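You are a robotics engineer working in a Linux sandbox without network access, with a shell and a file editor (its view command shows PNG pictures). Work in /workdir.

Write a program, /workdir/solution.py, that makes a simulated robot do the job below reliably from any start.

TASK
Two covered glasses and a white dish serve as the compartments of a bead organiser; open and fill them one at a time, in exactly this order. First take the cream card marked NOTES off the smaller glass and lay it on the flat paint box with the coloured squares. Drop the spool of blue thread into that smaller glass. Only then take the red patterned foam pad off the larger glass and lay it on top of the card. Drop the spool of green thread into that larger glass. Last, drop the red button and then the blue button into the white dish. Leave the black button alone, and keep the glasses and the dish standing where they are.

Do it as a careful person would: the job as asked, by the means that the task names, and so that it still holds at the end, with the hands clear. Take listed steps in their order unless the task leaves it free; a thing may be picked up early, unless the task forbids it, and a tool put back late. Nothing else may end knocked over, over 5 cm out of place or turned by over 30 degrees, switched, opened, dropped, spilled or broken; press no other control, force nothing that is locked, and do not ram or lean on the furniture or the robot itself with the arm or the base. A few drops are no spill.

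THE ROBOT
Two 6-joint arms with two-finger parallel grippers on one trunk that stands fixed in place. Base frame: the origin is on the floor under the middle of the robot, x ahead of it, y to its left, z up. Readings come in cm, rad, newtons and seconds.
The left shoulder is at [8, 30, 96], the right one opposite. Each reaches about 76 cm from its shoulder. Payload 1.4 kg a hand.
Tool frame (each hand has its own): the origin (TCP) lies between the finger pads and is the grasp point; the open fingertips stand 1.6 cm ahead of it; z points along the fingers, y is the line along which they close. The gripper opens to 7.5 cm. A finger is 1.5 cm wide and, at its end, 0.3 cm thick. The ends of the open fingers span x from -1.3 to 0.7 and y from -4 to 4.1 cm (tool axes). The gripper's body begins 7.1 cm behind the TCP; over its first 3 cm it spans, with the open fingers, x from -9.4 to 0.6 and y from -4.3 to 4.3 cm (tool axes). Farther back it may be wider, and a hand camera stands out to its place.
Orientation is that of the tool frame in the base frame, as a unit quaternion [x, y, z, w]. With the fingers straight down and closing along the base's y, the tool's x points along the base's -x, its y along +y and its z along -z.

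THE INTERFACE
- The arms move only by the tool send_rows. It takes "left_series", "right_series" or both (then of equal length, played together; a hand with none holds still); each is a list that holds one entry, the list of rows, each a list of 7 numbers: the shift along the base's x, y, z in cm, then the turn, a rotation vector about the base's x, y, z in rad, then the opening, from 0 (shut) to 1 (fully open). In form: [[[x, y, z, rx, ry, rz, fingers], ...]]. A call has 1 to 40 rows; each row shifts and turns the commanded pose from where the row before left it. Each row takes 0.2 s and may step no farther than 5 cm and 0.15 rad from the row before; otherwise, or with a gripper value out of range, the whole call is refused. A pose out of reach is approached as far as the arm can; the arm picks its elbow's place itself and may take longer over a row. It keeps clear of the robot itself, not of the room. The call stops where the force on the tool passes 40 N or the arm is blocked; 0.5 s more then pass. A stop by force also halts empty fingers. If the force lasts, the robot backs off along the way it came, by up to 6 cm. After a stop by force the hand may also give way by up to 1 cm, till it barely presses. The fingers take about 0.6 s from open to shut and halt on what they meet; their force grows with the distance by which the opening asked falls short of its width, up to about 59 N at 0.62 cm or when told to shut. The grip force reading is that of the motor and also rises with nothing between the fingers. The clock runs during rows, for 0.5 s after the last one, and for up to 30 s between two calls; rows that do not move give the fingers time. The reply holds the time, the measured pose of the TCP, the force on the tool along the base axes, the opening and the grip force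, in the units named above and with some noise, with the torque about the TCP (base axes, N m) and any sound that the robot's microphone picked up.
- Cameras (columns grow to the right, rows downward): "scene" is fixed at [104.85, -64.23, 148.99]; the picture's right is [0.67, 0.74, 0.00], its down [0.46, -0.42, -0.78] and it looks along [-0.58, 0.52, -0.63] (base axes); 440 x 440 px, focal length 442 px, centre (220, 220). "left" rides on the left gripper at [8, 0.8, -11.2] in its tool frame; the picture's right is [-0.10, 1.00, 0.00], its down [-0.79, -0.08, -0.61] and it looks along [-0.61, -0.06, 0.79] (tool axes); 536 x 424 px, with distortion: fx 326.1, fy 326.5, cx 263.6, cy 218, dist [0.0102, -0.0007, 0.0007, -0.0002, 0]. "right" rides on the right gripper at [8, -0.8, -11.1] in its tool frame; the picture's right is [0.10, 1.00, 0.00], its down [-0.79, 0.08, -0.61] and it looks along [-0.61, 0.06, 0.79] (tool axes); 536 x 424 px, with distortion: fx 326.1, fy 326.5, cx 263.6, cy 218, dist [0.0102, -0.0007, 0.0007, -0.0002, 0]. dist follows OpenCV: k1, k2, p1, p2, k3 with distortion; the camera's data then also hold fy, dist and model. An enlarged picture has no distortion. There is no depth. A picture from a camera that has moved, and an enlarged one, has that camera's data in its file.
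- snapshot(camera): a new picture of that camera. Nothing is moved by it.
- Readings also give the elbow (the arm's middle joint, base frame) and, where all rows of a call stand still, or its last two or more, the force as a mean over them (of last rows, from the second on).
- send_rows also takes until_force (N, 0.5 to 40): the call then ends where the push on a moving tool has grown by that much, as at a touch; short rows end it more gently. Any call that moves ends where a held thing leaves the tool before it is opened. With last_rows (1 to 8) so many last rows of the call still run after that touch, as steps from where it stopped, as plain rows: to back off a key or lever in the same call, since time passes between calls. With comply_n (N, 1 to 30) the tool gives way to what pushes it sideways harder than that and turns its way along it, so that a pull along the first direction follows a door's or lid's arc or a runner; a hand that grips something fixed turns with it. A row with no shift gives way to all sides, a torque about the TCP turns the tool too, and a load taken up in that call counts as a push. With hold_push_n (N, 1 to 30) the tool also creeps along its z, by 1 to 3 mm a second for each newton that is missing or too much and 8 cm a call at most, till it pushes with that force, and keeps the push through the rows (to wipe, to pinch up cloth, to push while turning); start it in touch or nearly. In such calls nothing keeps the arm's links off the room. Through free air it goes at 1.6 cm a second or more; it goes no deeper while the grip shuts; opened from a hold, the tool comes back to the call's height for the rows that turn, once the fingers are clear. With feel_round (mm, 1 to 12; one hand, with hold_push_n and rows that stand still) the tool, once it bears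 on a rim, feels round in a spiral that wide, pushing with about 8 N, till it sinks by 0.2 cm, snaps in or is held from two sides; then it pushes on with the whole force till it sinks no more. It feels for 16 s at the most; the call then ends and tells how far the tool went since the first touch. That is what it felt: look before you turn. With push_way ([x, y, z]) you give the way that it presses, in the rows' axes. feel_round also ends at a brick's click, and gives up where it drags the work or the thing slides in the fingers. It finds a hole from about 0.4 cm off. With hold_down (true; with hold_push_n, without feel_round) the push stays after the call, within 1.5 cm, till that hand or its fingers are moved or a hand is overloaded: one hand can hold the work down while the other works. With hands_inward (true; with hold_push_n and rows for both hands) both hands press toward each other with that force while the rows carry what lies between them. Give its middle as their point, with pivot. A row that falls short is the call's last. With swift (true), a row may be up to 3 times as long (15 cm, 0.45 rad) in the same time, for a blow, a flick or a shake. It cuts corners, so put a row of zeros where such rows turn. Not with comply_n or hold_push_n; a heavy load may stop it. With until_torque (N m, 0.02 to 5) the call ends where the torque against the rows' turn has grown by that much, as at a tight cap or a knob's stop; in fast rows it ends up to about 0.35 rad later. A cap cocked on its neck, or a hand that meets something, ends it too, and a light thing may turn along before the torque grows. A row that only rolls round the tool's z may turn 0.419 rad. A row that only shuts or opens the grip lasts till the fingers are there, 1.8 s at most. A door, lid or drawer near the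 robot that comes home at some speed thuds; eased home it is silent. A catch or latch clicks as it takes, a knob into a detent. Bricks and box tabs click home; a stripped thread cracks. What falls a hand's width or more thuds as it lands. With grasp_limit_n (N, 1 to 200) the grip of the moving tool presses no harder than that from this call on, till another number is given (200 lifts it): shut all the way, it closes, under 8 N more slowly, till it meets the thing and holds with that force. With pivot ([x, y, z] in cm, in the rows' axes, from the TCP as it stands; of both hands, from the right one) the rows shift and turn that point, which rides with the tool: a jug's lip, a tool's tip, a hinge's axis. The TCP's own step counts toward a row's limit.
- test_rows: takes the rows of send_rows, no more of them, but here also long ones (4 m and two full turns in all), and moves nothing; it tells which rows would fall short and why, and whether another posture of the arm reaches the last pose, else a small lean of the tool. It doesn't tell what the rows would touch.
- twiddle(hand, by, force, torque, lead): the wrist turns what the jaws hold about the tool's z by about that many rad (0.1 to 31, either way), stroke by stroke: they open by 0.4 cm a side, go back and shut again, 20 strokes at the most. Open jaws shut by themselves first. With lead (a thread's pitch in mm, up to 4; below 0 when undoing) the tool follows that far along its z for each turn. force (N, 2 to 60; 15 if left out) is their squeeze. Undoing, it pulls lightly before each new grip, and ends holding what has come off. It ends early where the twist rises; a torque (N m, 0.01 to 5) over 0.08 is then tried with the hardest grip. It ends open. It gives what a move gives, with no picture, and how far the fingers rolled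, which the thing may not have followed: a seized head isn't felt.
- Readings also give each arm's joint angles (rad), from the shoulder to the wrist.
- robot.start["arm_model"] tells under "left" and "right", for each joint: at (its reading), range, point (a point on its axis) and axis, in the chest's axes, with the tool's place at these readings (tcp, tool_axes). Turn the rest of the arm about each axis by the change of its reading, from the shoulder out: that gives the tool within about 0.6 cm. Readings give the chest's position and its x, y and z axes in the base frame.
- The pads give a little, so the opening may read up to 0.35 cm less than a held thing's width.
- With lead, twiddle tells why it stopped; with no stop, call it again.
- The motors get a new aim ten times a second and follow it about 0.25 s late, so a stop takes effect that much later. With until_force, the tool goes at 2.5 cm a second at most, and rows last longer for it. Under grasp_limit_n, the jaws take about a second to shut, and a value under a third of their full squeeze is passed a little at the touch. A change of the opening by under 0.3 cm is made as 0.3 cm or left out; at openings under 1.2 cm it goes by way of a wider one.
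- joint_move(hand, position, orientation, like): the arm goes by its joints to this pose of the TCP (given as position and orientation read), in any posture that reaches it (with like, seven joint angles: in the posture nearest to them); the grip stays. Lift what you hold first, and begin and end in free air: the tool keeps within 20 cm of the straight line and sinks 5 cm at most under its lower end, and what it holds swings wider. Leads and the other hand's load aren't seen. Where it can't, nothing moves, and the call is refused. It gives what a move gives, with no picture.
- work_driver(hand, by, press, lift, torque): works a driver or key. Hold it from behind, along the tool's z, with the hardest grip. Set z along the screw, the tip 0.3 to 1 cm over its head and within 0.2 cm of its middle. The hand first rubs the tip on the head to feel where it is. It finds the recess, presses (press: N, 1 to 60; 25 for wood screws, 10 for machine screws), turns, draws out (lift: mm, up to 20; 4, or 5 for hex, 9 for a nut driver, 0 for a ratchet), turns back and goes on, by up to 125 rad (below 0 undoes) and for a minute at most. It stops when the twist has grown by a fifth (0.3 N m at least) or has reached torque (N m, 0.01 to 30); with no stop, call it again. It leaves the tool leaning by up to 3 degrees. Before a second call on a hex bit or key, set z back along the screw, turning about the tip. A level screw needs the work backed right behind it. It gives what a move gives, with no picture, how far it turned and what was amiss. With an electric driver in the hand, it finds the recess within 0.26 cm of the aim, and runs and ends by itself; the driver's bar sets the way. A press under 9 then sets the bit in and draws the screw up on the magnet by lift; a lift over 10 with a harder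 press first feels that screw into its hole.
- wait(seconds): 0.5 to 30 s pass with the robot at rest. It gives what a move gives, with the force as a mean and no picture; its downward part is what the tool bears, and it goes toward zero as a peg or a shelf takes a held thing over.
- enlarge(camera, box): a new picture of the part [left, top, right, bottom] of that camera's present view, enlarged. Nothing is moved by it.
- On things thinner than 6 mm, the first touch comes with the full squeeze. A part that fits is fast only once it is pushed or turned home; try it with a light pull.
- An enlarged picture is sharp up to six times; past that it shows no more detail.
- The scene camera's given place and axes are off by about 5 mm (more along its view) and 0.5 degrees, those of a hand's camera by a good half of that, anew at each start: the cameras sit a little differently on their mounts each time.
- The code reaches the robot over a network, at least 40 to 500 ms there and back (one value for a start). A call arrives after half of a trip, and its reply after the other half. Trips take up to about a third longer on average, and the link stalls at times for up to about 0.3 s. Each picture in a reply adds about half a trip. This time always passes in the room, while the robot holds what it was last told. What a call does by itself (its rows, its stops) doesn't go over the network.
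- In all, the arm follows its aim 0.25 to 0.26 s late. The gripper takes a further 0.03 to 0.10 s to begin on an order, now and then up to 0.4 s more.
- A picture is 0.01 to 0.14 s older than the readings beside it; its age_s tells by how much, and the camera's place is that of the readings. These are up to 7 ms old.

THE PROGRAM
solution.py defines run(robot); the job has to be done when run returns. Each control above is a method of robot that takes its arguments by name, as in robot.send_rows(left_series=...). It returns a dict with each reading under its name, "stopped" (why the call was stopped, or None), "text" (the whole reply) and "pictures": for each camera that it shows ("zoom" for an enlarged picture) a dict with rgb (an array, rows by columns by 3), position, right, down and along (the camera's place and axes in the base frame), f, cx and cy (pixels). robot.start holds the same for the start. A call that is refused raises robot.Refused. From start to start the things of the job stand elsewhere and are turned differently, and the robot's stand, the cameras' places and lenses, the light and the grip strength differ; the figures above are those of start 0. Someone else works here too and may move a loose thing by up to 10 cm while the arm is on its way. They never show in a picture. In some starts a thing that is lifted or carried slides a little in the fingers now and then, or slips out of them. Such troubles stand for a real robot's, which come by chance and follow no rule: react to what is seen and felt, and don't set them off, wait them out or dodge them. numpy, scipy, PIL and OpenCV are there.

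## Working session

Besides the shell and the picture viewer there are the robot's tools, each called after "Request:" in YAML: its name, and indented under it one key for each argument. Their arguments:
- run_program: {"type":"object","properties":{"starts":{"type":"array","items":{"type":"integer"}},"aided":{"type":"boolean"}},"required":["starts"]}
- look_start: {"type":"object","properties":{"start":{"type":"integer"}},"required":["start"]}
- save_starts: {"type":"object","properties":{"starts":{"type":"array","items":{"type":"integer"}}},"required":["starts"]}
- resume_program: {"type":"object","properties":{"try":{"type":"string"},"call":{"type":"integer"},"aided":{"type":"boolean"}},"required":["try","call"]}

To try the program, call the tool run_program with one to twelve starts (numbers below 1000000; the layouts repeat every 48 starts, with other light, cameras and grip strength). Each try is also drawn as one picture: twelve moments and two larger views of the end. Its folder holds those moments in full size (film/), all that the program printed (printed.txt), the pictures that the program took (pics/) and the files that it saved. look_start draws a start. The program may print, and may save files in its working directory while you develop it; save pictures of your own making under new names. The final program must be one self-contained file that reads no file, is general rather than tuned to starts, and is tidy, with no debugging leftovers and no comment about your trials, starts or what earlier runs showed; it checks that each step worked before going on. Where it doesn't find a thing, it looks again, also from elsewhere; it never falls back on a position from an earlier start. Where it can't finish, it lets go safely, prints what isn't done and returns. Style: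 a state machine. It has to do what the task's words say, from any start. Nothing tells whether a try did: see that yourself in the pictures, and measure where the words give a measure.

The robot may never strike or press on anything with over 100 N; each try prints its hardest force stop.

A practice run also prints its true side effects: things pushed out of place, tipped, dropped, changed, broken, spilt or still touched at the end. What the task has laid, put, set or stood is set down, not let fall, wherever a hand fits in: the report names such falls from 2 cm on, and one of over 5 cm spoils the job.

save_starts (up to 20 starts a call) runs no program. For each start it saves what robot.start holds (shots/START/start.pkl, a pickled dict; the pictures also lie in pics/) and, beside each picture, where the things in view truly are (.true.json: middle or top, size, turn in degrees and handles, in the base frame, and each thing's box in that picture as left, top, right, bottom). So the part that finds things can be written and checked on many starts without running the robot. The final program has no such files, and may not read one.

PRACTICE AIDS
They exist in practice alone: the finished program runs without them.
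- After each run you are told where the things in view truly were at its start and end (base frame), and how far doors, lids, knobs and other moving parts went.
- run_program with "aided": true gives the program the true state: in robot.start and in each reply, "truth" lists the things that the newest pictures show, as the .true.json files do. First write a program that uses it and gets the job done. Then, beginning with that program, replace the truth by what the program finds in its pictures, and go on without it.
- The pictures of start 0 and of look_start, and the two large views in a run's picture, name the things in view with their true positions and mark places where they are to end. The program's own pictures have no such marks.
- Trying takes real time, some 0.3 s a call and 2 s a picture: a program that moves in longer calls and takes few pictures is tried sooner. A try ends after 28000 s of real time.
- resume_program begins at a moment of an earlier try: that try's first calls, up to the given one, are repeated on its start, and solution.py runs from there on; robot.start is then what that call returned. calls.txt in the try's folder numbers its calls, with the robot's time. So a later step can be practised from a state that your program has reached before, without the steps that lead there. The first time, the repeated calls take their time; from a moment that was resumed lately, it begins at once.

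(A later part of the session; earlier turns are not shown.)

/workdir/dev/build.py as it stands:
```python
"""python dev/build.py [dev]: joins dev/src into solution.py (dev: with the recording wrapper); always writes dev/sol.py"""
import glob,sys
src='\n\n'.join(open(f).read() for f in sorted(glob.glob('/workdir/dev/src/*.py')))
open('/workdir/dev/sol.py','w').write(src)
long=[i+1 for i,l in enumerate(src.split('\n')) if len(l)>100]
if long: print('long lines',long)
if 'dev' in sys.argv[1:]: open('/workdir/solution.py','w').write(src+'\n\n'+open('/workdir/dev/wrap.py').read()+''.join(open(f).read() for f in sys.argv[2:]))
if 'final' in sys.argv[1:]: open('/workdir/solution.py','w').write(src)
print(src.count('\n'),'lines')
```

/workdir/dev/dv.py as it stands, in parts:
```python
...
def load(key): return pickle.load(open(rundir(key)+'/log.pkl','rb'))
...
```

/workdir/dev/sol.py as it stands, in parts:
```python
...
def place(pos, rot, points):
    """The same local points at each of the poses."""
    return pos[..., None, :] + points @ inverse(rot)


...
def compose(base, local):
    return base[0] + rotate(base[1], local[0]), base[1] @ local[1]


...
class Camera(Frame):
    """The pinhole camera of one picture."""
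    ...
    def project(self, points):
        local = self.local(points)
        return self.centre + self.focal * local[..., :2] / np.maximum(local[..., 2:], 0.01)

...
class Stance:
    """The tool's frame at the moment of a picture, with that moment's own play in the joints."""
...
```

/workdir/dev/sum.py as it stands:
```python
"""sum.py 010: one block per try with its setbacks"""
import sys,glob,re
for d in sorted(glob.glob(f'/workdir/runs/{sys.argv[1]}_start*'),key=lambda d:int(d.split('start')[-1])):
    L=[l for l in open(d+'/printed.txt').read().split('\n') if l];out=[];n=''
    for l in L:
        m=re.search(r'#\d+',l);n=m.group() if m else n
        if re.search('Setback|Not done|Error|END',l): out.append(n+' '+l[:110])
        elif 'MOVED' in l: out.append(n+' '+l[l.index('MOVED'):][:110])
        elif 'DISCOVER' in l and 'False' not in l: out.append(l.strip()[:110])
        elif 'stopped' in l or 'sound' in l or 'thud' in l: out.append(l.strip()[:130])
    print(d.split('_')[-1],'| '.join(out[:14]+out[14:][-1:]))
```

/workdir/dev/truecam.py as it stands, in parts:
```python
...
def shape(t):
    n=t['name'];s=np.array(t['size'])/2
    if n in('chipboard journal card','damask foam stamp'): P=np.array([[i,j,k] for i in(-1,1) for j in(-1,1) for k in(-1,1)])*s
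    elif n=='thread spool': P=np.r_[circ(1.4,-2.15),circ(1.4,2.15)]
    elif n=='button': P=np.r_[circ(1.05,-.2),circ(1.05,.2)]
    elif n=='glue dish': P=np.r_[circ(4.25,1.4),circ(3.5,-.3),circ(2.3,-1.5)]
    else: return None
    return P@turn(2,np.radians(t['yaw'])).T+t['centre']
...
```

Request:
run_program:
  starts: [1026,1028,1029,1030,1031,1032,1035,1036,1038,1039,1040,1041]

```text
start 1026: the program ran to its end; ended at 407 s after 174 calls; force stops 0; side effects: none; picture: runs/012_start1026/film.png
truly, at the start (base frame, cm): chipboard journal card middle [44.0, 40.8, 88.1], turned 37.0 degrees; paint box middle [49.0, 19.3, 80.8], turned 96.0 degrees; thread spool middle [54.8, 44.8, 82.1], turned 78.0 degrees; glass of colour wash middle [44.0, 40.8, 84.0], turned -54.0 degrees; damask foam stamp middle [48.2, -1.8, 89.6], turned 170.0 degrees; thread spool middle [58.7, -5.0, 82.1], turned 56.0 degrees; button middle [38.2, -11.0, 80.2], turned -140.0 degrees; glue dish middle [48.1, -18.9, 81.5], turned 125.0 degrees; button middle [37.1, 28.7, 80.2], turned -30.0 degrees; button middle [59.0, 58.2, 80.2], turned -90.0 degrees; sienna brayer middle [77.5, -9.0, 81.3], turned -89.0 degrees; bottom tea-dyed page middle [81.0, -33.5, 80.0], its own corners [[66.7, -23.2, 80.0], [67.4, -44.8, 80.1], [95.3, -43.8, 80.0], [94.6, -22.2, 80.0]], 100% lying open; middle tea-dyed page middle [81.3, -33.9, 80.1], its own corners [[67.4, -23.0, 80.0], [67.3, -44.6, 80.1], [95.2, -44.8, 80.0], [95.3, -23.2, 80.1]], 100% lying open; spare black brayer middle [76.8, -54.0, 81.3], turned -87.0 degrees; top tea-dyed page middle [81.6, -34.3, 80.1], its own corners [[68.2, -22.8, 80.1], [67.1, -44.4, 80.1], [95.0, -45.8, 80.1], [96.1, -24.2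, 80.1]], 100% lying open
truly, at the end (base frame, cm): chipboard journal card middle [51.5, 19.8, 81.7], turned 18.0 degrees; paint box middle [49.0, 19.3, 80.8], turned 96.0 degrees; thread spool middle [43.9, 41.7, 83.3], turned 70.0 degrees; glass of colour wash middle [44.0, 40.8, 84.0], turned -54.0 degrees; damask foam stamp middle [51.0, 20.1, 82.2], turned 128.0 degrees; thread spool middle [47.8, -2.4, 83.3], turned 62.0 degrees; rinse glass middle [48.2, -1.8, 84.6], turned 170.0 degrees; button middle [48.1, -19.8, 81.0], turned -35.0 degrees; glue dish middle [48.1, -18.9, 81.5], turned 125.0 degrees; button middle [48.9, -18.1, 81.2], turned -58.0 degrees; button middle [59.0, 58.2, 80.2], turned -90.0 degrees
truly, parts that move: sienna brayer roller turns from 0 (shut) to 360 (open) degrees: 0 at the start, 0 to 0 on the way, 0 at the end

start 1028: the program ran to its end; ended at 418 s after 180 calls; force stops 0; side effects: none; picture: runs/012_start1028/film.png
truly, at the start (base frame, cm): chipboard journal card middle [54.9, 27.6, 88.1], turned 74.0 degrees; paint box middle [50.7, 6.3, 80.8], turned -100.0 degrees; thread spool middle [40.2, 42.8, 82.1], turned -108.0 degrees; glass of colour wash middle [54.9, 27.6, 84.0], turned -17.0 degrees; damask foam stamp middle [41.6, -10.2, 89.6], turned 104.0 degrees; thread spool middle [39.2, -37.7, 82.1], turned 52.0 degrees; rinse glass middle [41.6, -10.2, 84.6], turned 104.0 degrees; button middle [36.1, -44.1, 80.2], turned 146.0 degrees; glue dish middle [47.7, -40.2, 81.5], turned -97.0 degrees; button middle [35.0, -13.4, 80.2], turned 23.0 degrees; sienna brayer middle [72.5, -9.0, 81.3], turned -89.0 degrees; bottom tea-dyed page middle [76.0, -33.5, 80.0], its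 own corners [[61.7, -23.2, 80.0], [62.4, -44.8, 80.1], [90.3, -43.8, 80.0], [89.6, -22.2, 80.0]], 100% lying open; middle tea-dyed page middle [76.3, -33.9, 80.1], its own corners [[62.4, -23.0, 80.0], [62.3, -44.6, 80.1], [90.2, -44.8, 80.0], [90.3, -23.2, 80.1]], 100% lying open; top tea-dyed page middle [76.6, -34.3, 80.1], its own corners [[63.2, -22.8, 80.1], [62.1, -44.4, 80.1], [90.0, -45.8, 80.1], [91.1, -24.2, 80.1]], 100% lying open; spare black brayer middle [71.8, -54.0, 81.3], turned -87.0 degrees; pebble stencil middle [80.7, 41.2, 80.1], its own corners [[74.7, 61.9, 80.0], [60.1, 35.2, 80.2], [86.8, 20.6, 80.7], [101.4, 47.3, 80.0]], 100% lying open
truly, at the end (base frame, cm): chipboard journal card middle [47.0, 6.2, 81.7], turned 74.0 degrees; paint box middle [50.7, 6.3, 80.8], turned -100.0 degrees; thread spool middle [54.9, 27.6, 83.3], turned -132.0 degrees; glass of colour wash middle [54.9, 27.6, 84.0], turned -16.0 degrees; damask foam stamp middle [47.2, 7.0, 82.2], turned 152.0 degrees; thread spool middle [41.6, -10.0, 83.3], turned 91.0 degrees; rinse glass middle [41.6, -10.2, 84.6], turned 104.0 degrees; button middle [47.8, -40.9, 81.0], turned 7.0 degrees; glue dish middle [47.7, -40.2, 81.5], turned -97.0 degrees; button middle [47.5, -38.9, 81.2], turned 22.0 degrees; button middle [54.0, 42.2, 80.2], turned -90.0 degrees
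truly, parts that move: sienna brayer roller turns from 0 (shut) to 360 (open) degrees: 0 at the start, 0 to 0 on the way, 0 at the end; spare black brayer roller turns from 0 (shut) to 360 (open) degrees: 0 at the start, 0 to 0 on the way, 0 at the end

start 1029: the program ran to its end; ended at 446 s after 180 calls; force stops 0; side effects: none; picture: runs/012_start1029/film.png
truly, at the start (base frame, cm): chipboard journal card middle [57.7, 13.5, 88.1], turned -98.0 degrees; paint box middle [60.0, -0.1, 80.8], turned -1.0 degrees; thread spool middle [52.2, 22.2, 82.1], turned 148.0 degrees; glass of colour wash middle [57.7, 13.5, 84.0], turned 172.0 degrees; damask foam stamp middle [62.4, -16.0, 89.6], turned -87.0 degrees; thread spool middle [44.9, -41.4, 82.1], turned 10.0 degrees; rinse glass middle [62.4, -16.0, 84.6], turned -87.0 degrees; button middle [51.4, -27.9, 80.2], turned 128.0 degrees; glue dish middle [60.1, -45.2, 81.5], turned 136.0 degrees; button middle [45.3, -15.3, 80.2], turned -88.0 degrees; button middle [64.0, 36.2, 80.2], turned -90.0 degrees; sienna brayer middle [82.5, -14.0, 81.3], turned -89.0 degrees
truly, at the end (base frame, cm): chipboard journal card middle [59.4, -2.7, 81.7], turned -165.0 degrees; paint box middle [60.0, -0.1, 80.8], turned -1.0 degrees; thread spool middle [58.9, 13.7, 83.3], turned 107.0 degrees; glass of colour wash middle [57.7, 13.5, 84.0], turned 172.0 degrees; damask foam stamp middle [59.3, -2.8, 82.2], turned -74.0 degrees; thread spool middle [63.2, -15.9, 83.3], turned 37.0 degrees; rinse glass middle [62.4, -16.0, 84.6], turned -87.0 degrees; button middle [59.8, -46.3, 81.0], turned 107.0 degrees; glue dish middle [60.1, -45.2, 81.5], turned 136.0 degrees; button middle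 [60.3, -44.0, 81.0], turned -112.0 degrees; button middle [64.0, 36.2, 80.2], turned -90.0 degrees
truly, parts that move: sienna brayer roller turns from 0 (shut) to 360 (open) degrees: 0 at the start, 0 to 0 on the way, 0 at the end; spare black brayer roller turns from 0 (shut) to 360 (open) degrees: 0 at the start, 0 to 0 on the way, 0 at the end

start 1030: the program ran to its end; ended at 422 s after 193 calls; force stops 0; side effects: none; picture: runs/012_start1030/film.png
truly, at the start (base frame, cm): chipboard journal card middle [50.0, 44.0, 88.1], turned -160.0 degrees; paint box middle [48.5, 25.0, 80.8], turned -24.0 degrees; thread spool middle [48.0, 52.8, 82.1], turned 35.0 degrees; glass of colour wash middle [50.0, 44.0, 84.0], turned 109.0 degrees; damask foam stamp middle [47.1, 5.8, 89.6], turned -35.0 degrees; thread spool middle [47.9, -5.7, 82.1], turned -118.0 degrees; rinse glass middle [47.1, 5.8, 84.6], turned -35.0 degrees; button middle [43.3, -16.5, 80.2], turned 74.0 degrees; glue dish middle [61.9, -1.8, 81.5], turned -162.0 degrees; button middle [44.8, 13.6, 80.2], turned -115.0 degrees; button middle [59.0, 61.7, 80.2], turned -90.0 degrees; bottom tea-dyed page middle [81.0, -28.5, 80.0], its own corners [[66.7, -18.2, 80.0], [67.4, -39.8, 80.1], [95.3, -38.8, 80.0], [94.6, -17.2, 80.0]], 100% lying open; middle tea-dyed page middle [81.3, -28.9, 80.1], its own corners [[67.4, -18.0, 80.0], [67.3, -39.6, 80.1], [95.2, -39.8, 80.0], [95.3, -18.2, 80.1]], 100% lying open; top tea-dyed page middle [81.6, -29.3, 80.1], its own corners [[68.2, -17.8, 80.1], [67.1, -39.4, 80.1], [95.0, -40.8, 80.1], [96.1, -19.2, 80.1]], 100% lying open; sienna brayer middle [77.5, -4.0, 81.3], turned -89.0 degrees
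truly, at the end (base frame, cm): chipboard journal card middle [47.4, 22.6, 81.6], turned 156.0 degrees; paint box middle [48.5, 25.0, 80.8], turned -24.0 degrees; thread spool middle [50.2, 44.4, 83.3], turned 11.0 degrees; glass of colour wash middle [50.0, 44.0, 84.0], turned 110.0 degrees; damask foam stamp middle [47.1, 22.6, 82.1], turned 44.0 degrees; thread spool middle [47.5, 5.2, 82.6], turned 128.0 degrees; rinse glass middle [47.1, 5.8, 84.6], turned -35.0 degrees; button middle [62.7, -2.9, 81.0], turned 64.0 degrees; glue dish middle [61.9, -1.8, 81.5], turned -162.0 degrees; button middle [61.8, -1.8, 81.2], turned 91.0 degrees
truly, parts that move: sienna brayer roller turns from 0 (shut) to 360 (open) degrees: 0 at the start, 0 to 0 on the way, 0 at the end

start 1031: the program ran to its end; ended at 412 s after 172 calls; force stops 0; side effects: none; picture: runs/012_start1031/film.png
truly, at the start (base frame, cm): chipboard journal card middle [44.5, 31.0, 88.1], turned -95.0 degrees; paint box middle [58.2, 10.0, 80.8], turned -125.0 degrees; thread spool middle [57.3, 32.6, 82.1], turned -72.0 degrees; glass of colour wash middle [44.5, 31.0, 84.0], turned 174.0 degrees; damask foam stamp middle [52.5, -11.4, 89.6], turned -67.0 degrees; thread spool middle [43.7, -11.6, 82.1], turned -110.0 degrees; rinse glass middle [52.5, -11.4, 84.6], turned -67.0 degrees; button middle [42.5, -21.0, 80.2], turned -130.0 degrees; glue dish middle [53.1, -23.8, 81.5], turned -147.0 degrees; button middle [43.1, 11.9, 80.2], turned -173.0 degrees; button middle [64.0, 47.4, 80.2], turned -90.0 degrees; sienna brayer middle [82.5, -14.0, 81.3], turned -89.0 degrees
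truly, at the end (base frame, cm): chipboard journal card middle [54.7, 11.2, 81.7], turned -140.0 degrees; paint box middle [58.2, 10.0, 80.8], turned -125.0 degrees; thread spool middle [44.5, 31.9, 83.3], turned -77.0 degrees; glass of colour wash middle [44.5, 31.0, 84.0], turned 174.0 degrees; damask foam stamp middle [54.6, 11.1, 82.2], turned -51.0 degrees; thread spool middle [52.8, -10.5, 83.3], turned -156.0 degrees; rinse glass middle [52.5, -11.4, 84.6], turned -67.0 degrees; button middle [53.1, -24.9, 81.0], turned -70.0 degrees; glue dish middle [53.1, -23.8, 81.5], turned -147.0 degrees; button middle [53.0, -23.0, 81.2], turned -68.0 degrees; button middle [64.0, 47.4, 80.2], turned -90.0 degrees
truly, parts that move: sienna brayer roller turns from 0 (shut) to 360 (open) degrees: 0 at the start, 0 to 0 on the way, 0 at the end

start 1032: the program ran to its end; ended at 429 s after 189 calls; force stops 0; side effects: none; picture: runs/012_start1032/film.png
truly, at the start (base frame, cm): chipboard journal card middle [48.7, 27.0, 88.1], turned 161.0 degrees; paint box middle [49.3, 9.3, 80.8], turned 61.0 degrees; thread spool middle [52.0, 42.0, 82.1], turned 85.0 degrees; glass of colour wash middle [48.7, 27.0, 84.0], turned 71.0 degrees; damask foam stamp middle [61.5, -21.9, 89.6], turned 1.0 degrees; thread spool middle [49.2, -26.6, 82.1], turned 72.0 degrees; rinse glass middle [61.5, -21.9, 84.6], turned 1.0 degrees; button middle [58.3, -29.9, 80.2], turned 11.0 degrees; glue dish middle [66.5, -36.8, 81.5], turned 4.0 degrees; button middle [56.7, -8.8, 80.2], turned -129.0 degrees; button middle [64.0, 42.4, 80.2], turned -90.0 degrees; sienna brayer middle [82.5, -24.0, 81.3], turned -89.0 degrees
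truly, at the end (base frame, cm): chipboard journal card middle [52.2, 7.5, 81.7], turned 53.0 degrees; paint box middle [49.3, 9.2, 80.8], turned 61.0 degrees; thread spool middle [49.0, 27.8, 83.3], turned 72.0 degrees; glass of colour wash middle [48.7, 27.0, 84.0], turned 71.0 degrees; damask foam stamp middle [52.9, 7.6, 82.2], turned -23.0 degrees; thread spool middle [61.6, -21.8, 83.3], turned 116.0 degrees; rinse glass middle [61.2, -21.9, 84.6], turned 1.0 degrees; button middle [66.5, -37.7, 81.0], turned 55.0 degrees; glue dish middle [66.5, -36.8, 81.5], turned 4.0 degrees; button middle [65.7, -35.8, 81.2], turned 119.0 degrees; button middle [64.0, 42.4, 80.2], turned -90.0 degrees
truly, parts that move: sienna brayer roller turns from 0 (shut) to 360 (open) degrees: 0 at the start, 0 to 0 on the way, 0 at the end

start 1035: the program ran to its end; ended at 389 s after 174 calls; force stops 0; side effects: none; picture: runs/012_start1035/film.png
truly, at the start (base frame, cm): chipboard journal card middle [47.1, 22.3, 88.1], turned -168.0 degrees; paint box middle [58.8, 6.9, 80.8], turned 156.0 degrees; thread spool middle [51.2, 36.3, 82.1], turned 85.0 degrees; glass of colour wash middle [47.1, 22.3, 84.0], turned 102.0 degrees; damask foam stamp middle [59.2, -12.0, 89.6], turned -67.0 degrees; thread spool middle [46.9, -12.9, 82.1], turned -24.0 degrees; rinse glass middle [59.2, -12.0, 84.6], turned -67.0 degrees; button middle [43.1, -24.7, 80.2], turned 121.0 degrees; glue dish middle [58.0, -38.6, 81.5], turned -15.0 degrees; button middle [51.4, -7.2, 80.2], turned -16.0 degrees; button middle [64.0, 46.4, 80.2], turned -90.0 degrees; sienna brayer middle [82.5, -24.0, 81.3], turned -89.0 degrees
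truly, at the end (base frame, cm): chipboard journal card middle [59.8, 9.5, 81.7], turned -180.0 degrees; paint box middle [58.8, 6.9, 80.8], turned 156.0 degrees; thread spool middle [47.3, 22.7, 83.3], turned 75.0 degrees; glass of colour wash middle [47.1, 22.3, 84.0], turned 102.0 degrees; damask foam stamp middle [59.8, 9.7, 82.2], turned -67.0 degrees; rinse glass middle [59.2, -12.0, 84.6], turned -67.0 degrees; button middle [58.0, -39.6, 81.0], turned -148.0 degrees; glue dish middle [58.0, -38.6, 81.5], turned -15.0 degrees; button middle [57.9, -37.8, 81.2], turned 136.0 degrees; button middle [64.0, 46.4, 80.2], turned -90.0 degrees
truly, parts that move: sienna brayer roller turns from 0 (shut) to 360 (open) degrees: 0 at the start, 0 to 0 on the way, 0 at the end

start 1036: the program ran to its end; ended at 392 s after 165 calls; force stops 0; side effects: none; picture: runs/012_start1036/film.png
truly, at the start (base frame, cm): chipboard journal card middle [50.3, 21.3, 88.1], turned 121.0 degrees; paint box middle [46.5, 3.4, 80.8], turned 174.0 degrees; thread spool middle [38.3, 42.1, 82.1], turned -151.0 degrees; glass of colour wash middle [50.3, 21.3, 84.0], turned 31.0 degrees; damask foam stamp middle [47.1, -16.9, 89.6], turned 54.0 degrees; thread spool middle [44.0, -34.5, 82.1], turned -2.0 degrees; rinse glass middle [47.1, -16.9, 84.6], turned 54.0 degrees; button middle [33.2, -35.4, 80.2], turned 23.0 degrees; glue dish middle [52.4, -32.6, 81.5], turned 80.0 degrees; button middle [35.0, -3.9, 80.2], turned 166.0 degrees; button middle [54.0, 41.2, 80.2], turned -90.0 degrees; bottom tea-dyed page middle [76.0, -33.5, 80.0], its own corners [[61.7, -23.2, 80.0], [62.4, -44.8, 80.1], [90.3, -43.8, 80.0], [89.6, -22.2, 80.0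]], 100% lying open; sienna brayer middle [72.5, -9.0, 81.3], turned -89.0 degrees; middle tea-dyed page middle [76.3, -33.9, 80.1], its own corners [[62.4, -23.0, 80.0], [62.3, -44.6, 80.1], [90.2, -44.8, 80.0], [90.3, -23.2, 80.1]], 100% lying open; top tea-dyed page middle [76.6, -34.3, 80.1], its own corners [[63.2, -22.8, 80.1], [62.1, -44.4, 80.1], [90.0, -45.8, 80.1], [91.1, -24.2, 80.1]], 100% lying open; spare black brayer middle [71.8, -54.0, 81.3], turned -87.0 degrees
truly, at the end (base frame, cm): chipboard journal card middle [46.9, 5.4, 81.7], turned 150.0 degrees; paint box middle [46.5, 3.4, 80.8], turned 174.0 degrees; thread spool middle [50.2, 21.3, 83.3], turned 131.0 degrees; glass of colour wash middle [50.3, 21.3, 84.0], turned 31.0 degrees; damask foam stamp middle [47.0, 6.5, 82.2], turned 59.0 degrees; thread spool middle [46.8, -17.5, 83.3], turned 8.0 degrees; rinse glass middle [47.1, -16.9, 84.6], turned 54.0 degrees; button middle [52.3, -33.6, 81.0], turned 143.0 degrees; glue dish middle [52.4, -32.6, 81.5], turned 80.0 degrees; button middle [52.6, -31.6, 81.2], turned 38.0 degrees; button middle [54.0, 41.2, 80.2], turned -90.0 degrees
truly, parts that move: sienna brayer roller turns from 0 (shut) to 360 (open) degrees: 0 at the start, 0 to 0 on the way, 0 at the end; spare black brayer roller turns from 0 (shut) to 360 (open) degrees: 0 at the start, 0 to 0 on the way, 0 at the end

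start 1038: the program ran to its end; ended at 401 s after 170 calls; force stops 0; side effects: none; picture: runs/012_start1038/film.png
truly, at the start (base frame, cm): chipboard journal card middle [49.8, 24.0, 88.1], turned -111.0 degrees; paint box middle [47.8, 10.1, 80.8], turned 9.0 degrees; thread spool middle [39.3, 44.4, 82.1], turned -118.0 degrees; glass of colour wash middle [49.8, 24.0, 84.0], turned 159.0 degrees; damask foam stamp middle [56.0, -7.2, 89.6], turned -121.0 degrees; thread spool middle [46.7, -20.2, 82.1], turned 95.0 degrees; rinse glass middle [56.0, -7.2, 84.6], turned -121.0 degrees; button middle [38.6, -14.5, 80.2], turned 122.0 degrees; glue dish middle [59.8, -36.9, 81.5], turned 141.0 degrees; button middle [36.9, -2.2, 80.2], turned 98.0 degrees; button middle [59.0, 47.8, 80.2], turned -90.0 degrees; spare black brayer middle [76.8, -49.0, 81.3], turned -87.0 degrees; bottom tea-dyed page middle [81.0, -28.5, 80.0], its own corners [[66.7, -18.2, 80.0], [67.4, -39.8, 80.1], [95.3, -38.8, 80.0], [94.6, -17.2, 80.0]], 100% lying open; middle tea-dyed page middle [81.3, -28.9, 80.1], its own corners [[67.4, -18.0, 80.0], [67.3, -39.6, 80.1], [95.2, -39.8, 80.0], [95.3, -18.2, 80.1]], 100% lying open; top tea-dyed page middle [81.6, -29.3, 80.1], its own corners [[68.2, -17.8, 80.1], [67.1, -39.4, 80.1], [95.0, -40.8, 80.1], [96.1, -19.2, 80.1]], 100% lying open; sienna brayer middle [77.5, -4.0, 81.3], turned -89.0 degrees
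truly, at the end (base frame, cm): chipboard journal card middle [48.2, 7.6, 81.7], turned -142.0 degrees; paint box middle [47.8, 10.1, 80.8], turned 9.0 degrees; thread spool middle [49.5, 24.0, 83.3], turned -138.0 degrees; glass of colour wash middle [49.8, 24.0, 84.0], turned 159.0 degrees; damask foam stamp middle [48.6, 7.1, 82.2], turned -51.0 degrees; thread spool middle [56.9, -6.6, 83.3], turned 109.0 degrees; rinse glass middle [56.0, -7.2, 84.6], turned -121.0 degrees; button middle [59.8, -38.1, 81.0], turned 84.0 degrees; glue dish middle [59.8, -36.9, 81.5], turned 141.0 degrees; button middle [59.9, -35.7, 81.0], turned 74.0 degrees; button middle [59.0, 47.8, 80.2], turned -90.0 degrees
truly, parts that move: sienna brayer roller turns from 0 (shut) to 360 (open) degrees: 0 at the start, 0 to 0 on the way, 0 at the end; spare black brayer roller turns from 0 (shut) to 360 (open) degrees: 0 at the start, 0 to 0 on the way, 0 at the end

start 1039: the program ran to its end; ended at 401 s after 170 calls; force stops 0; side effects: none; picture: runs/012_start1039/film.png
truly, at the start (base frame, cm): chipboard journal card middle [42.6, 43.1, 88.1], turned -84.0 degrees; paint box middle [55.0, 34.2, 80.8], turned -90.0 degrees; thread spool middle [61.4, 54.1, 82.1], turned -61.0 degrees; glass of colour wash middle [42.6, 43.1, 84.0], turned -174.0 degrees; damask foam stamp middle [61.7, 17.5, 89.6], turned 58.0 degrees; thread spool middle [41.3, 14.8, 82.1], turned 140.0 degrees; rinse glass middle [61.7, 17.5, 84.6], turned 58.0 degrees; button middle [45.1, 7.4, 80.2], turned -61.0 degrees; glue dish middle [54.1, -5.7, 81.5], turned 103.0 degrees; button middle [45.0, 21.4, 80.2], turned 128.0 degrees; spare black brayer middle [76.8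, -49.0, 81.3], turned -87.0 degrees; button middle [59.0, 72.2, 80.2], turned -90.0 degrees; bottom tea-dyed page middle [81.0, -28.5, 80.0], its own corners [[66.7, -18.2, 80.0], [67.4, -39.8, 80.1], [95.3, -38.8, 80.0], [94.6, -17.2, 80.0]], 100% lying open; middle tea-dyed page middle [81.3, -28.9, 80.1], its own corners [[67.4, -18.0, 80.0], [67.3, -39.6, 80.1], [95.2, -39.8, 80.0], [95.3, -18.2, 80.1]], 100% lying open; top tea-dyed page middle [81.6, -29.3, 80.1], its own corners [[68.2, -17.8, 80.1], [67.1, -39.4, 80.1], [95.0, -40.8, 80.1], [96.1, -19.2, 80.1]], 100% lying open; sienna brayer middle [77.5, -4.0, 81.3], turned -89.0 degrees
truly, at the end (base frame, cm): chipboard journal card middle [52.7, 34.4, 81.7], turned -113.0 degrees; paint box middle [55.0, 34.2, 80.8], turned -90.0 degrees; thread spool middle [42.2, 43.2, 83.3], turned -72.0 degrees; glass of colour wash middle [42.6, 43.1, 84.0], turned -174.0 degrees; damask foam stamp middle [52.8, 34.5, 82.2], turned 142.0 degrees; thread spool middle [62.7, 17.5, 83.3], turned 154.0 degrees; rinse glass middle [61.7, 17.5, 84.6], turned 58.0 degrees; button middle [54.1, -6.3, 81.0], turned -84.0 degrees; glue dish middle [54.1, -5.7, 81.5], turned 103.0 degrees; button middle [54.5, -4.5, 81.2], turned 122.0 degrees
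truly, parts that move: sienna brayer roller turns from 0 (shut) to 360 (open) degrees: 0 at the start, 0 to 0 on the way, 0 at the end

start 1040: the program ran to its end; ended at 430 s after 179 calls; force stops 0; side effects: none; picture: runs/012_start1040/film.png
truly, at the start (base frame, cm): chipboard journal card middle [42.5, 47.6, 88.1], turned -38.0 degrees; paint box middle [52.1, 18.4, 80.8], turned 92.0 degrees; thread spool middle [42.0, 40.0, 82.1], turned 83.0 degrees; glass of colour wash middle [42.5, 47.6, 84.0], turned -128.0 degrees; damask foam stamp middle [49.1, 2.9, 89.6], turned 126.0 degrees; thread spool middle [37.5, -13.9, 82.1], turned 46.0 degrees; rinse glass middle [49.1, 2.9, 84.6], turned 126.0 degrees; button middle [47.6, -23.8, 80.2], turned 103.0 degrees; glue dish middle [56.3, -9.6, 81.5], turned 59.0 degrees; button middle [39.8, 23.7, 80.2], turned 25.0 degrees; button middle [59.0, 58.3, 80.2], turned -90.0 degrees; sienna brayer middle [77.5, -9.0, 81.3], turned -89.0 degrees; bottom tea-dyed page middle [81.0, -33.5, 80.0], its own corners [[66.7, -23.2, 80.0], [67.4, -44.8, 80.1], [95.3, -43.8, 80.0], [94.6, -22.2, 80.0]], 100% lying open; middle tea-dyed page middle [81.3, -33.9, 80.1], its own corners [[67.4, -23.0, 80.0], [67.3, -44.6, 80.1], [95.2, -44.8, 80.0], [95.3, -23.2, 80.1]], 100% lying open; spare black brayer middle [76.8, -54.0, 81.3], turned -87.0 degrees; top tea-dyed page middle [81.6, -34.3, 80.1], its own corners [[68.2, -22.8, 80.1], [67.1, -44.4, 80.1], [95.0, -45.8, 80.1], [96.1, -24.2, 80.1]], 100% lying open
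truly, at the end (base frame, cm): chipboard journal card middle [54.6, 18.2, 81.7], turned -65.0 degrees; paint box middle [52.1, 18.4, 80.8], turned 92.0 degrees; thread spool middle [43.7, 47.1, 83.3], turned 98.0 degrees; glass of colour wash middle [42.5, 47.6, 84.0], turned -128.0 degrees; damask foam stamp middle [54.6, 18.0, 82.2], turned 79.0 degrees; thread spool middle [48.7, 4.0, 83.3], turned 72.0 degrees; rinse glass middle [49.1, 2.9, 84.6], turned 126.0 degrees; button middle [56.4, -10.6, 81.0], turned 103.0 degrees; glue dish middle [56.3, -9.6, 81.5], turned 59.0 degrees; button middle [57.3, -8.7, 81.2], turned 15.0 degrees
truly, parts that move: sienna brayer roller turns from 0 (shut) to 360 (open) degrees: 0 at the start, 0 to 0 on the way, 0 at the end

start 1041: the program ran to its end; ended at 437 s after 183 calls; force stops 0; side effects: none; picture: runs/012_start1041/film.png
truly, at the start (base frame, cm): chipboard journal card middle [60.5, 39.5, 88.1], turned 168.0 degrees; paint box middle [56.1, 24.1, 80.8], turned 100.0 degrees; thread spool middle [50.9, 60.7, 82.1], turned 6.0 degrees; glass of colour wash middle [60.5, 39.5, 84.0], turned 78.0 degrees; damask foam stamp middle [56.7, -2.3, 89.6], turned -138.0 degrees; thread spool middle [42.9, -4.5, 82.1], turned -142.0 degrees; rinse glass middle [56.7, -2.3, 84.6], turned -138.0 degrees; button middle [38.9, -16.1, 80.2], turned 95.0 degrees; glue dish middle [50.2, -18.5, 81.5], turned 25.0 degrees; button middle [38.1, 15.1, 80.2], turned -171.0 degrees; button middle [59.0, 59.4, 80.2], turned -90.0 degrees; sienna brayer middle [77.5, -14.0, 81.3], turned -89.0 degrees
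truly, at the end (base frame, cm): chipboard journal card middle [58.7, 24.4, 81.7], turned 151.0 degrees; paint box middle [56.1, 24.1, 80.8], turned 100.0 degrees; thread spool middle [61.6, 38.9, 83.3], turned 95.0 degrees; glass of colour wash middle [60.4, 39.4, 84.0], turned 80.0 degrees; damask foam stamp middle [58.9, 24.9, 82.2], turned -118.0 degrees; thread spool middle [58.0, -1.7, 83.3], turned -158.0 degrees; rinse glass middle [56.7, -2.3, 84.6], turned -138.0 degrees; button middle [50.1, -19.4, 81.0], turned -175.0 degrees; glue dish middle [50.2, -18.5, 81.5], turned 25.0 degrees; button middle [50.3, -17.2, 81.0], turned 48.0 degrees; button middle [59.0, 59.4, 80.2], turned -90.0 degrees
truly, parts that move: sienna brayer roller turns from 0 (shut) to 360 (open) degrees: 0 at the start, 0 to 0 on the way, 0 at the end
```

```bash
cd /workdir; python dev/sum.py 012
```

```text
start1026 #59 MOVED card [0.65 0.55 0.  ]| #90 Setback in CARRY: the card is not seen where it was| #173 END t=407 calls 175 cpu 46
start1028 #61 MOVED card [-0.48 -0.74  0.06]| #102 MOVED foam pad [ 0.83 -0.1  -0.15]| #126 Setback in GRASP: the red button is not seen where it was| #130 MOVED red button [5.83 1.38 0.01]| #179 END t=418 calls 181 cpu 58
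start1029 #60 MOVED card [ 0.49 -0.68 -0.07]| #103 MOVED green spool [ 6.49 -2.4   0.01]| #106 MOVED green spool [ 1.57 -0.55  0.  ]| #179 END t=446 calls 181 cpu 42
start1030 #60 MOVED card [ 0.28 -0.75 -0.07]| #109 MOVED foam pad [ 0.11  0.45 -0.08]| #114 Setback in GRASP: the green spool is not seen where it was| #118 MOVED green spool [-7.17 -4.65  0.  ]| #192 END t=422 calls 194 cpu 49
start1031 #100 DISCOVER green spool (array([ 43.93, -11.49,  80.  ]), 'Shape', None)| #171 END t=412 calls 173 cpu 41
start1032 #63 MOVED card [ 1.41 -0.45  0.05]| #99 MOVED card [0.75 0.39 0.06]| #188 END t=429 calls 190 cpu 42
start1035 #59 MOVED card [ 0.66  0.3  -0.01]| #91 Setback in CARRY: the card is not seen where it was| #105 MOVED foam pad [ 0.51  0.42 -0.05]| #173 END t=389 calls 175 cpu 40
start1036 #61 MOVED card [ 0.54 -0.57  0.07]| #99 MOVED foam pad [0.47 0.59 0.12]| #164 END t=392 calls 166 cpu 49
start1038 #103 MOVED foam pad [ 0.8  -0.06  0.03]| #169 END t=401 calls 171 cpu 46
start1039 #59 MOVED card [0.31 1.06 0.09]| #98 MOVED foam pad [ 0.65  0.62 -0.01]| #110 Setback in CARRY: the larger glass is not seen where it was| #169 END t=401 calls 171 cpu 38
start1040 #53 Setback in CARRY: the paint box is not seen where it was| #68 MOVED card [ 0.16 -0.86 -0.08]| #111 MOVED foam pad [ 1.2  -0.26  0.  ]| #178 END t=430 calls 180 cpu 48
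start1041 #60 MOVED card [ 0.77 -0.91 -0.04]| #112 Setback in GRASP: the green spool is not seen where it was| #116 MOVED green spool [-0.72 -7.23  0.  ]| #182 END t=437 calls 184 cpu 47
```

```bash
cd /workdir && cat > dev/gaps.py <<'EOF'
import pickle,glob,sys,re
for d in sorted(glob.glob(f'runs/{sys.argv[1]}_start*')):
    log=pickle.load(open(d+'/log.pkl','rb'));out=[];cur=None
    for i,(n,k,r) in enumerate(log):
        if n!='send_rows': continue
        h='left' if 'left_series' in k else 'right'
        rows=k[h+'_series'][0]
        if rows[-1][6]==0:
            if cur is None: cur=[];out.append(cur)
            cur.append((r[h+'_finger_gap'],r[h+'_finger_force']))
        else: cur=None
    print(d.split('_')[-1],' | '.join('%.2f>%.2f-%.2f F%.0f-%.0f'%(c[0][0],min(g for g,f in c[2:] or c),max(g for g,f in c[2:] or c),min(f for g,f in c[2:] or c),max(f for g,f in c[2:] or c)) for c in out))
EOF
python dev/gaps.py 012; python dev/gaps.py 011; cat runs/01[012]*/printed.txt | grep -E "^   #[0-9]+ (None|[a-z].*\[')" | sed 's/#[0-9]*//' | grep -v " saw " | sort | uniq -c | sort -rn | head
```

```text
start1026 0.26>0.15-0.15 F28-28 | 2.62>2.60-2.60 F21-21 | 0.53>0.44-0.44 F23-24 | 2.64>2.64-2.64 F25-27 | 2.07>2.06-2.06 F25-26 | 2.11>2.06-2.06 F26-27
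start1028 0.17>0.17-0.17 F28-28 | 2.63>2.60-2.60 F26-27 | 0.67>0.42-0.42 F29-30 | 2.66>2.66-2.66 F21-21 | 2.10>2.04-2.04 F26-27 | 2.10>2.07-2.07 F22-25
start1029 0.20>0.17-0.17 F25-26 | 2.67>2.64-2.64 F23-24 | 0.52>0.46-0.46 F21-22 | 2.64>2.61-2.61 F24-25 | 2.09>2.06-2.06 F22-23 | 2.06>2.03-2.03 F23-24
start1030 0.23>0.17-0.17 F26-27 | 2.67>2.64-2.64 F24-25 | 0.55>0.46-0.46 F22-23 | 2.64>2.61-2.61 F24-24 | 2.09>2.06-2.06 F24-26 | 2.09>2.06-2.06 F25-25
start1031 0.20>0.17-0.17 F22-23 | 2.64>2.64-2.64 F23-24 | 0.53>0.43-0.43 F27-27 | 2.61>2.57-2.57 F22-23 | 2.11>2.11-2.11 F23-24 | 2.08>2.05-2.08 F22-22
start1032 0.22>0.16-0.16 F28-28 | 2.65>2.62-2.62 F27-28 | 0.51>0.43-0.43 F23-24 | 2.62>2.59-2.59 F21-22 | 2.08>2.05-2.05 F27-28 | 2.08>2.08-2.08 F21-22
start1035 0.19>0.17-0.17 F22-22 | 2.64>2.63-2.63 F22-24 | 0.50>0.43-0.43 F25-26 | 2.63>2.61-2.61 F22-22 | 2.09>2.06-2.06 F22-22 | 2.09>2.08-2.08 F22-22
start1036 0.20>0.15-0.15 F23-24 | 2.65>2.60-2.60 F23-24 | 0.57>0.45-0.45 F28-28 | 2.65>2.60-2.60 F24-25 | 2.10>2.05-2.05 F23-23 | 2.08>2.05-2.05 F23-24
start1038 0.18>0.18-0.18 F24-24 | 2.63>2.59-2.59 F23-24 | 0.55>0.44-0.44 F27-28 | 2.66>2.63-2.63 F24-25 | 2.07>2.07-2.07 F24-24 | 2.11>2.07-2.07 F23-24
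start1039 0.20>0.17-0.17 F22-23 | 2.69>2.66-2.66 F22-22 | 0.50>0.45-0.48 F21-21 | 2.60>2.60-2.60 F23-24 | 2.10>2.07-2.07 F22-24 | 2.10>2.07-2.07 F23-23
start1040 0.20>0.16-0.16 F25-26 | 2.65>2.65-2.65 F21-22 | 0.55>0.47-0.47 F23-24 | 2.61>2.57-2.57 F25-26 | 2.07>2.03-2.03 F26-27 | 2.07>2.03-2.03 F26-27
start1041 0.18>0.15-0.15 F22-23 | 2.65>2.62-2.62 F23-23 | 0.53>0.48-0.48 F20-21 | 2.65>2.65-2.65 F23-24 | 2.11>2.07-2.09 F21-21 | 2.00>1.97-1.97 F22-22
start10 0.20>0.17-0.17 F23-23 | 2.70>2.67-2.67 F22-23 | 0.55>0.43-0.43 F27-28 | 2.64>2.61-2.61 F22-24 | 2.12>2.06-2.06 F22-22 | 2.09>2.03-2.03 F20-21
start11 0.20>0.17-0.17 F24-25 | 2.63>2.58-2.58 F23-23 | 0.53>0.42-0.42 F26-26 | 2.63>2.60-2.60 F25-26 | 2.07>2.04-2.04 F23-24 | 2.10>2.07-2.07 F23-24
start13 0.16>0.16-0.16 F29-30 | 2.63>2.63-2.63 F26-27 | 0.39>0.46-0.46 F23-24 | 2.65>2.63-2.63 F21-21 | 2.12>2.06-2.06 F26-26 | 2.09>2.08-2.08 F20-21
start14 0.19>0.16-0.16 F23-24 | 2.57>2.54-2.54 F24-24 | 0.57>0.43-0.43 F26-26 | 2.62>2.62-2.62 F24-25 | 2.08>2.05-2.05 F24-24 | 2.11>2.11-2.11 F24-26
start15 0.20>0.17-0.17 F22-23 | 2.74>2.69-2.69 F22-22 | 0.53>0.45-0.45 F27-27 | 2.63>2.60-2.60 F23-23 | 2.10>2.07-2.07 F22-23 | 2.07>2.04-2.04 F22-23
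start16 0.22>0.16-0.16 F26-27 | 2.59>2.57-2.57 F25-26 | 0.58>0.43-0.43 F28-28 | 2.65>2.65-2.65 F26-27 | 2.09>2.05-2.05 F24-24 | 2.11>2.05-2.05 F23-24
start2 0.21>0.18-0.18 F23-24 | 2.59>2.55-2.55 F22-23 | 0.53>0.45-0.45 F22-22 | 2.59>2.59-2.59 F24-25 | 2.10>2.08-2.08 F24-24 | 2.08>2.06-2.06 F24-25
start37 0.18>0.16-0.16 F22-22 | 2.69>2.65-2.65 F21-22 | 0.48>0.44-0.44 F22-23 | 2.55>2.55-2.55 F23-23 | 2.09>2.07-2.07 F21-21 | 2.12>2.07-2.07 F21-22
start4 0.22>0.18-0.18 F24-25 | 2.63>2.63-2.63 F25-25 | 0.50>0.43-0.47 F22-23 | 2.59>2.56-2.56 F26-27 | 2.09>2.05-2.05 F26-27 | 2.09>2.05-2.05 F26-26
start6 0.20>0.15-0.15 F22-23 | 2.65>2.60-2.60 F21-21 | 0.55>0.47-0.47 F21-22 | 2.60>2.60-2.60 F21-22 | 2.12>2.08-2.08 F22-23 | 2.12>2.08-2.08 F22-23
start8 0.20>0.19-0.19 F24-24 | 2.57>2.57-2.57 F22-23 | 0.53>0.46-0.46 F22-23 | 2.64>2.64-2.64 F22-22 | 2.11>2.07-2.07 F21-21 | 2.11>2.06-2.06 F21-22
start9 0.17>0.17-0.17 F21-22 | 2.62>2.62-2.62 F22-22 | 0.53>0.45-0.45 F20-21 | 2.62>2.62-2.62 F21-22 | 2.10>2.06-2.06 F21-21 | 2.10>2.06-2.06 F21-22
```

```bash
cd /workdir && cat > dev/x_slide.py <<'EOF'

def _slide_hook(job, rec):
    shots = []
    def shot(tag):
        a = job.arm
        pic = rec.r.snapshot(camera=a.name)['pictures'][a.name]
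        cam = Camera(pic, a.mount, a.mount_error, Stance(a))
        hull = cam.project(place(*compose((cam.carrier.pos, cam.carrier.rot), a.hold), a.load.shape.hull))
        shots.append((a.load.name, tag, cv2.imencode('.png', pic['rgb'])[1], hull)); _pk.dump(shots, open('slide.pkl', 'wb'))
    for a in job.world.arms:
        def wrap(a=a):
            take, go = a.take, a.let_go
            def t(*x): take(*x); shot('take')
            def g(): shot('go'); return go()
            a.take, a.let_go = t, g
        wrap()
_HOOKS.append(_slide_hook)
EOF
python dev/build.py dev dev/x_slide.py
```

```text
1789 lines
```

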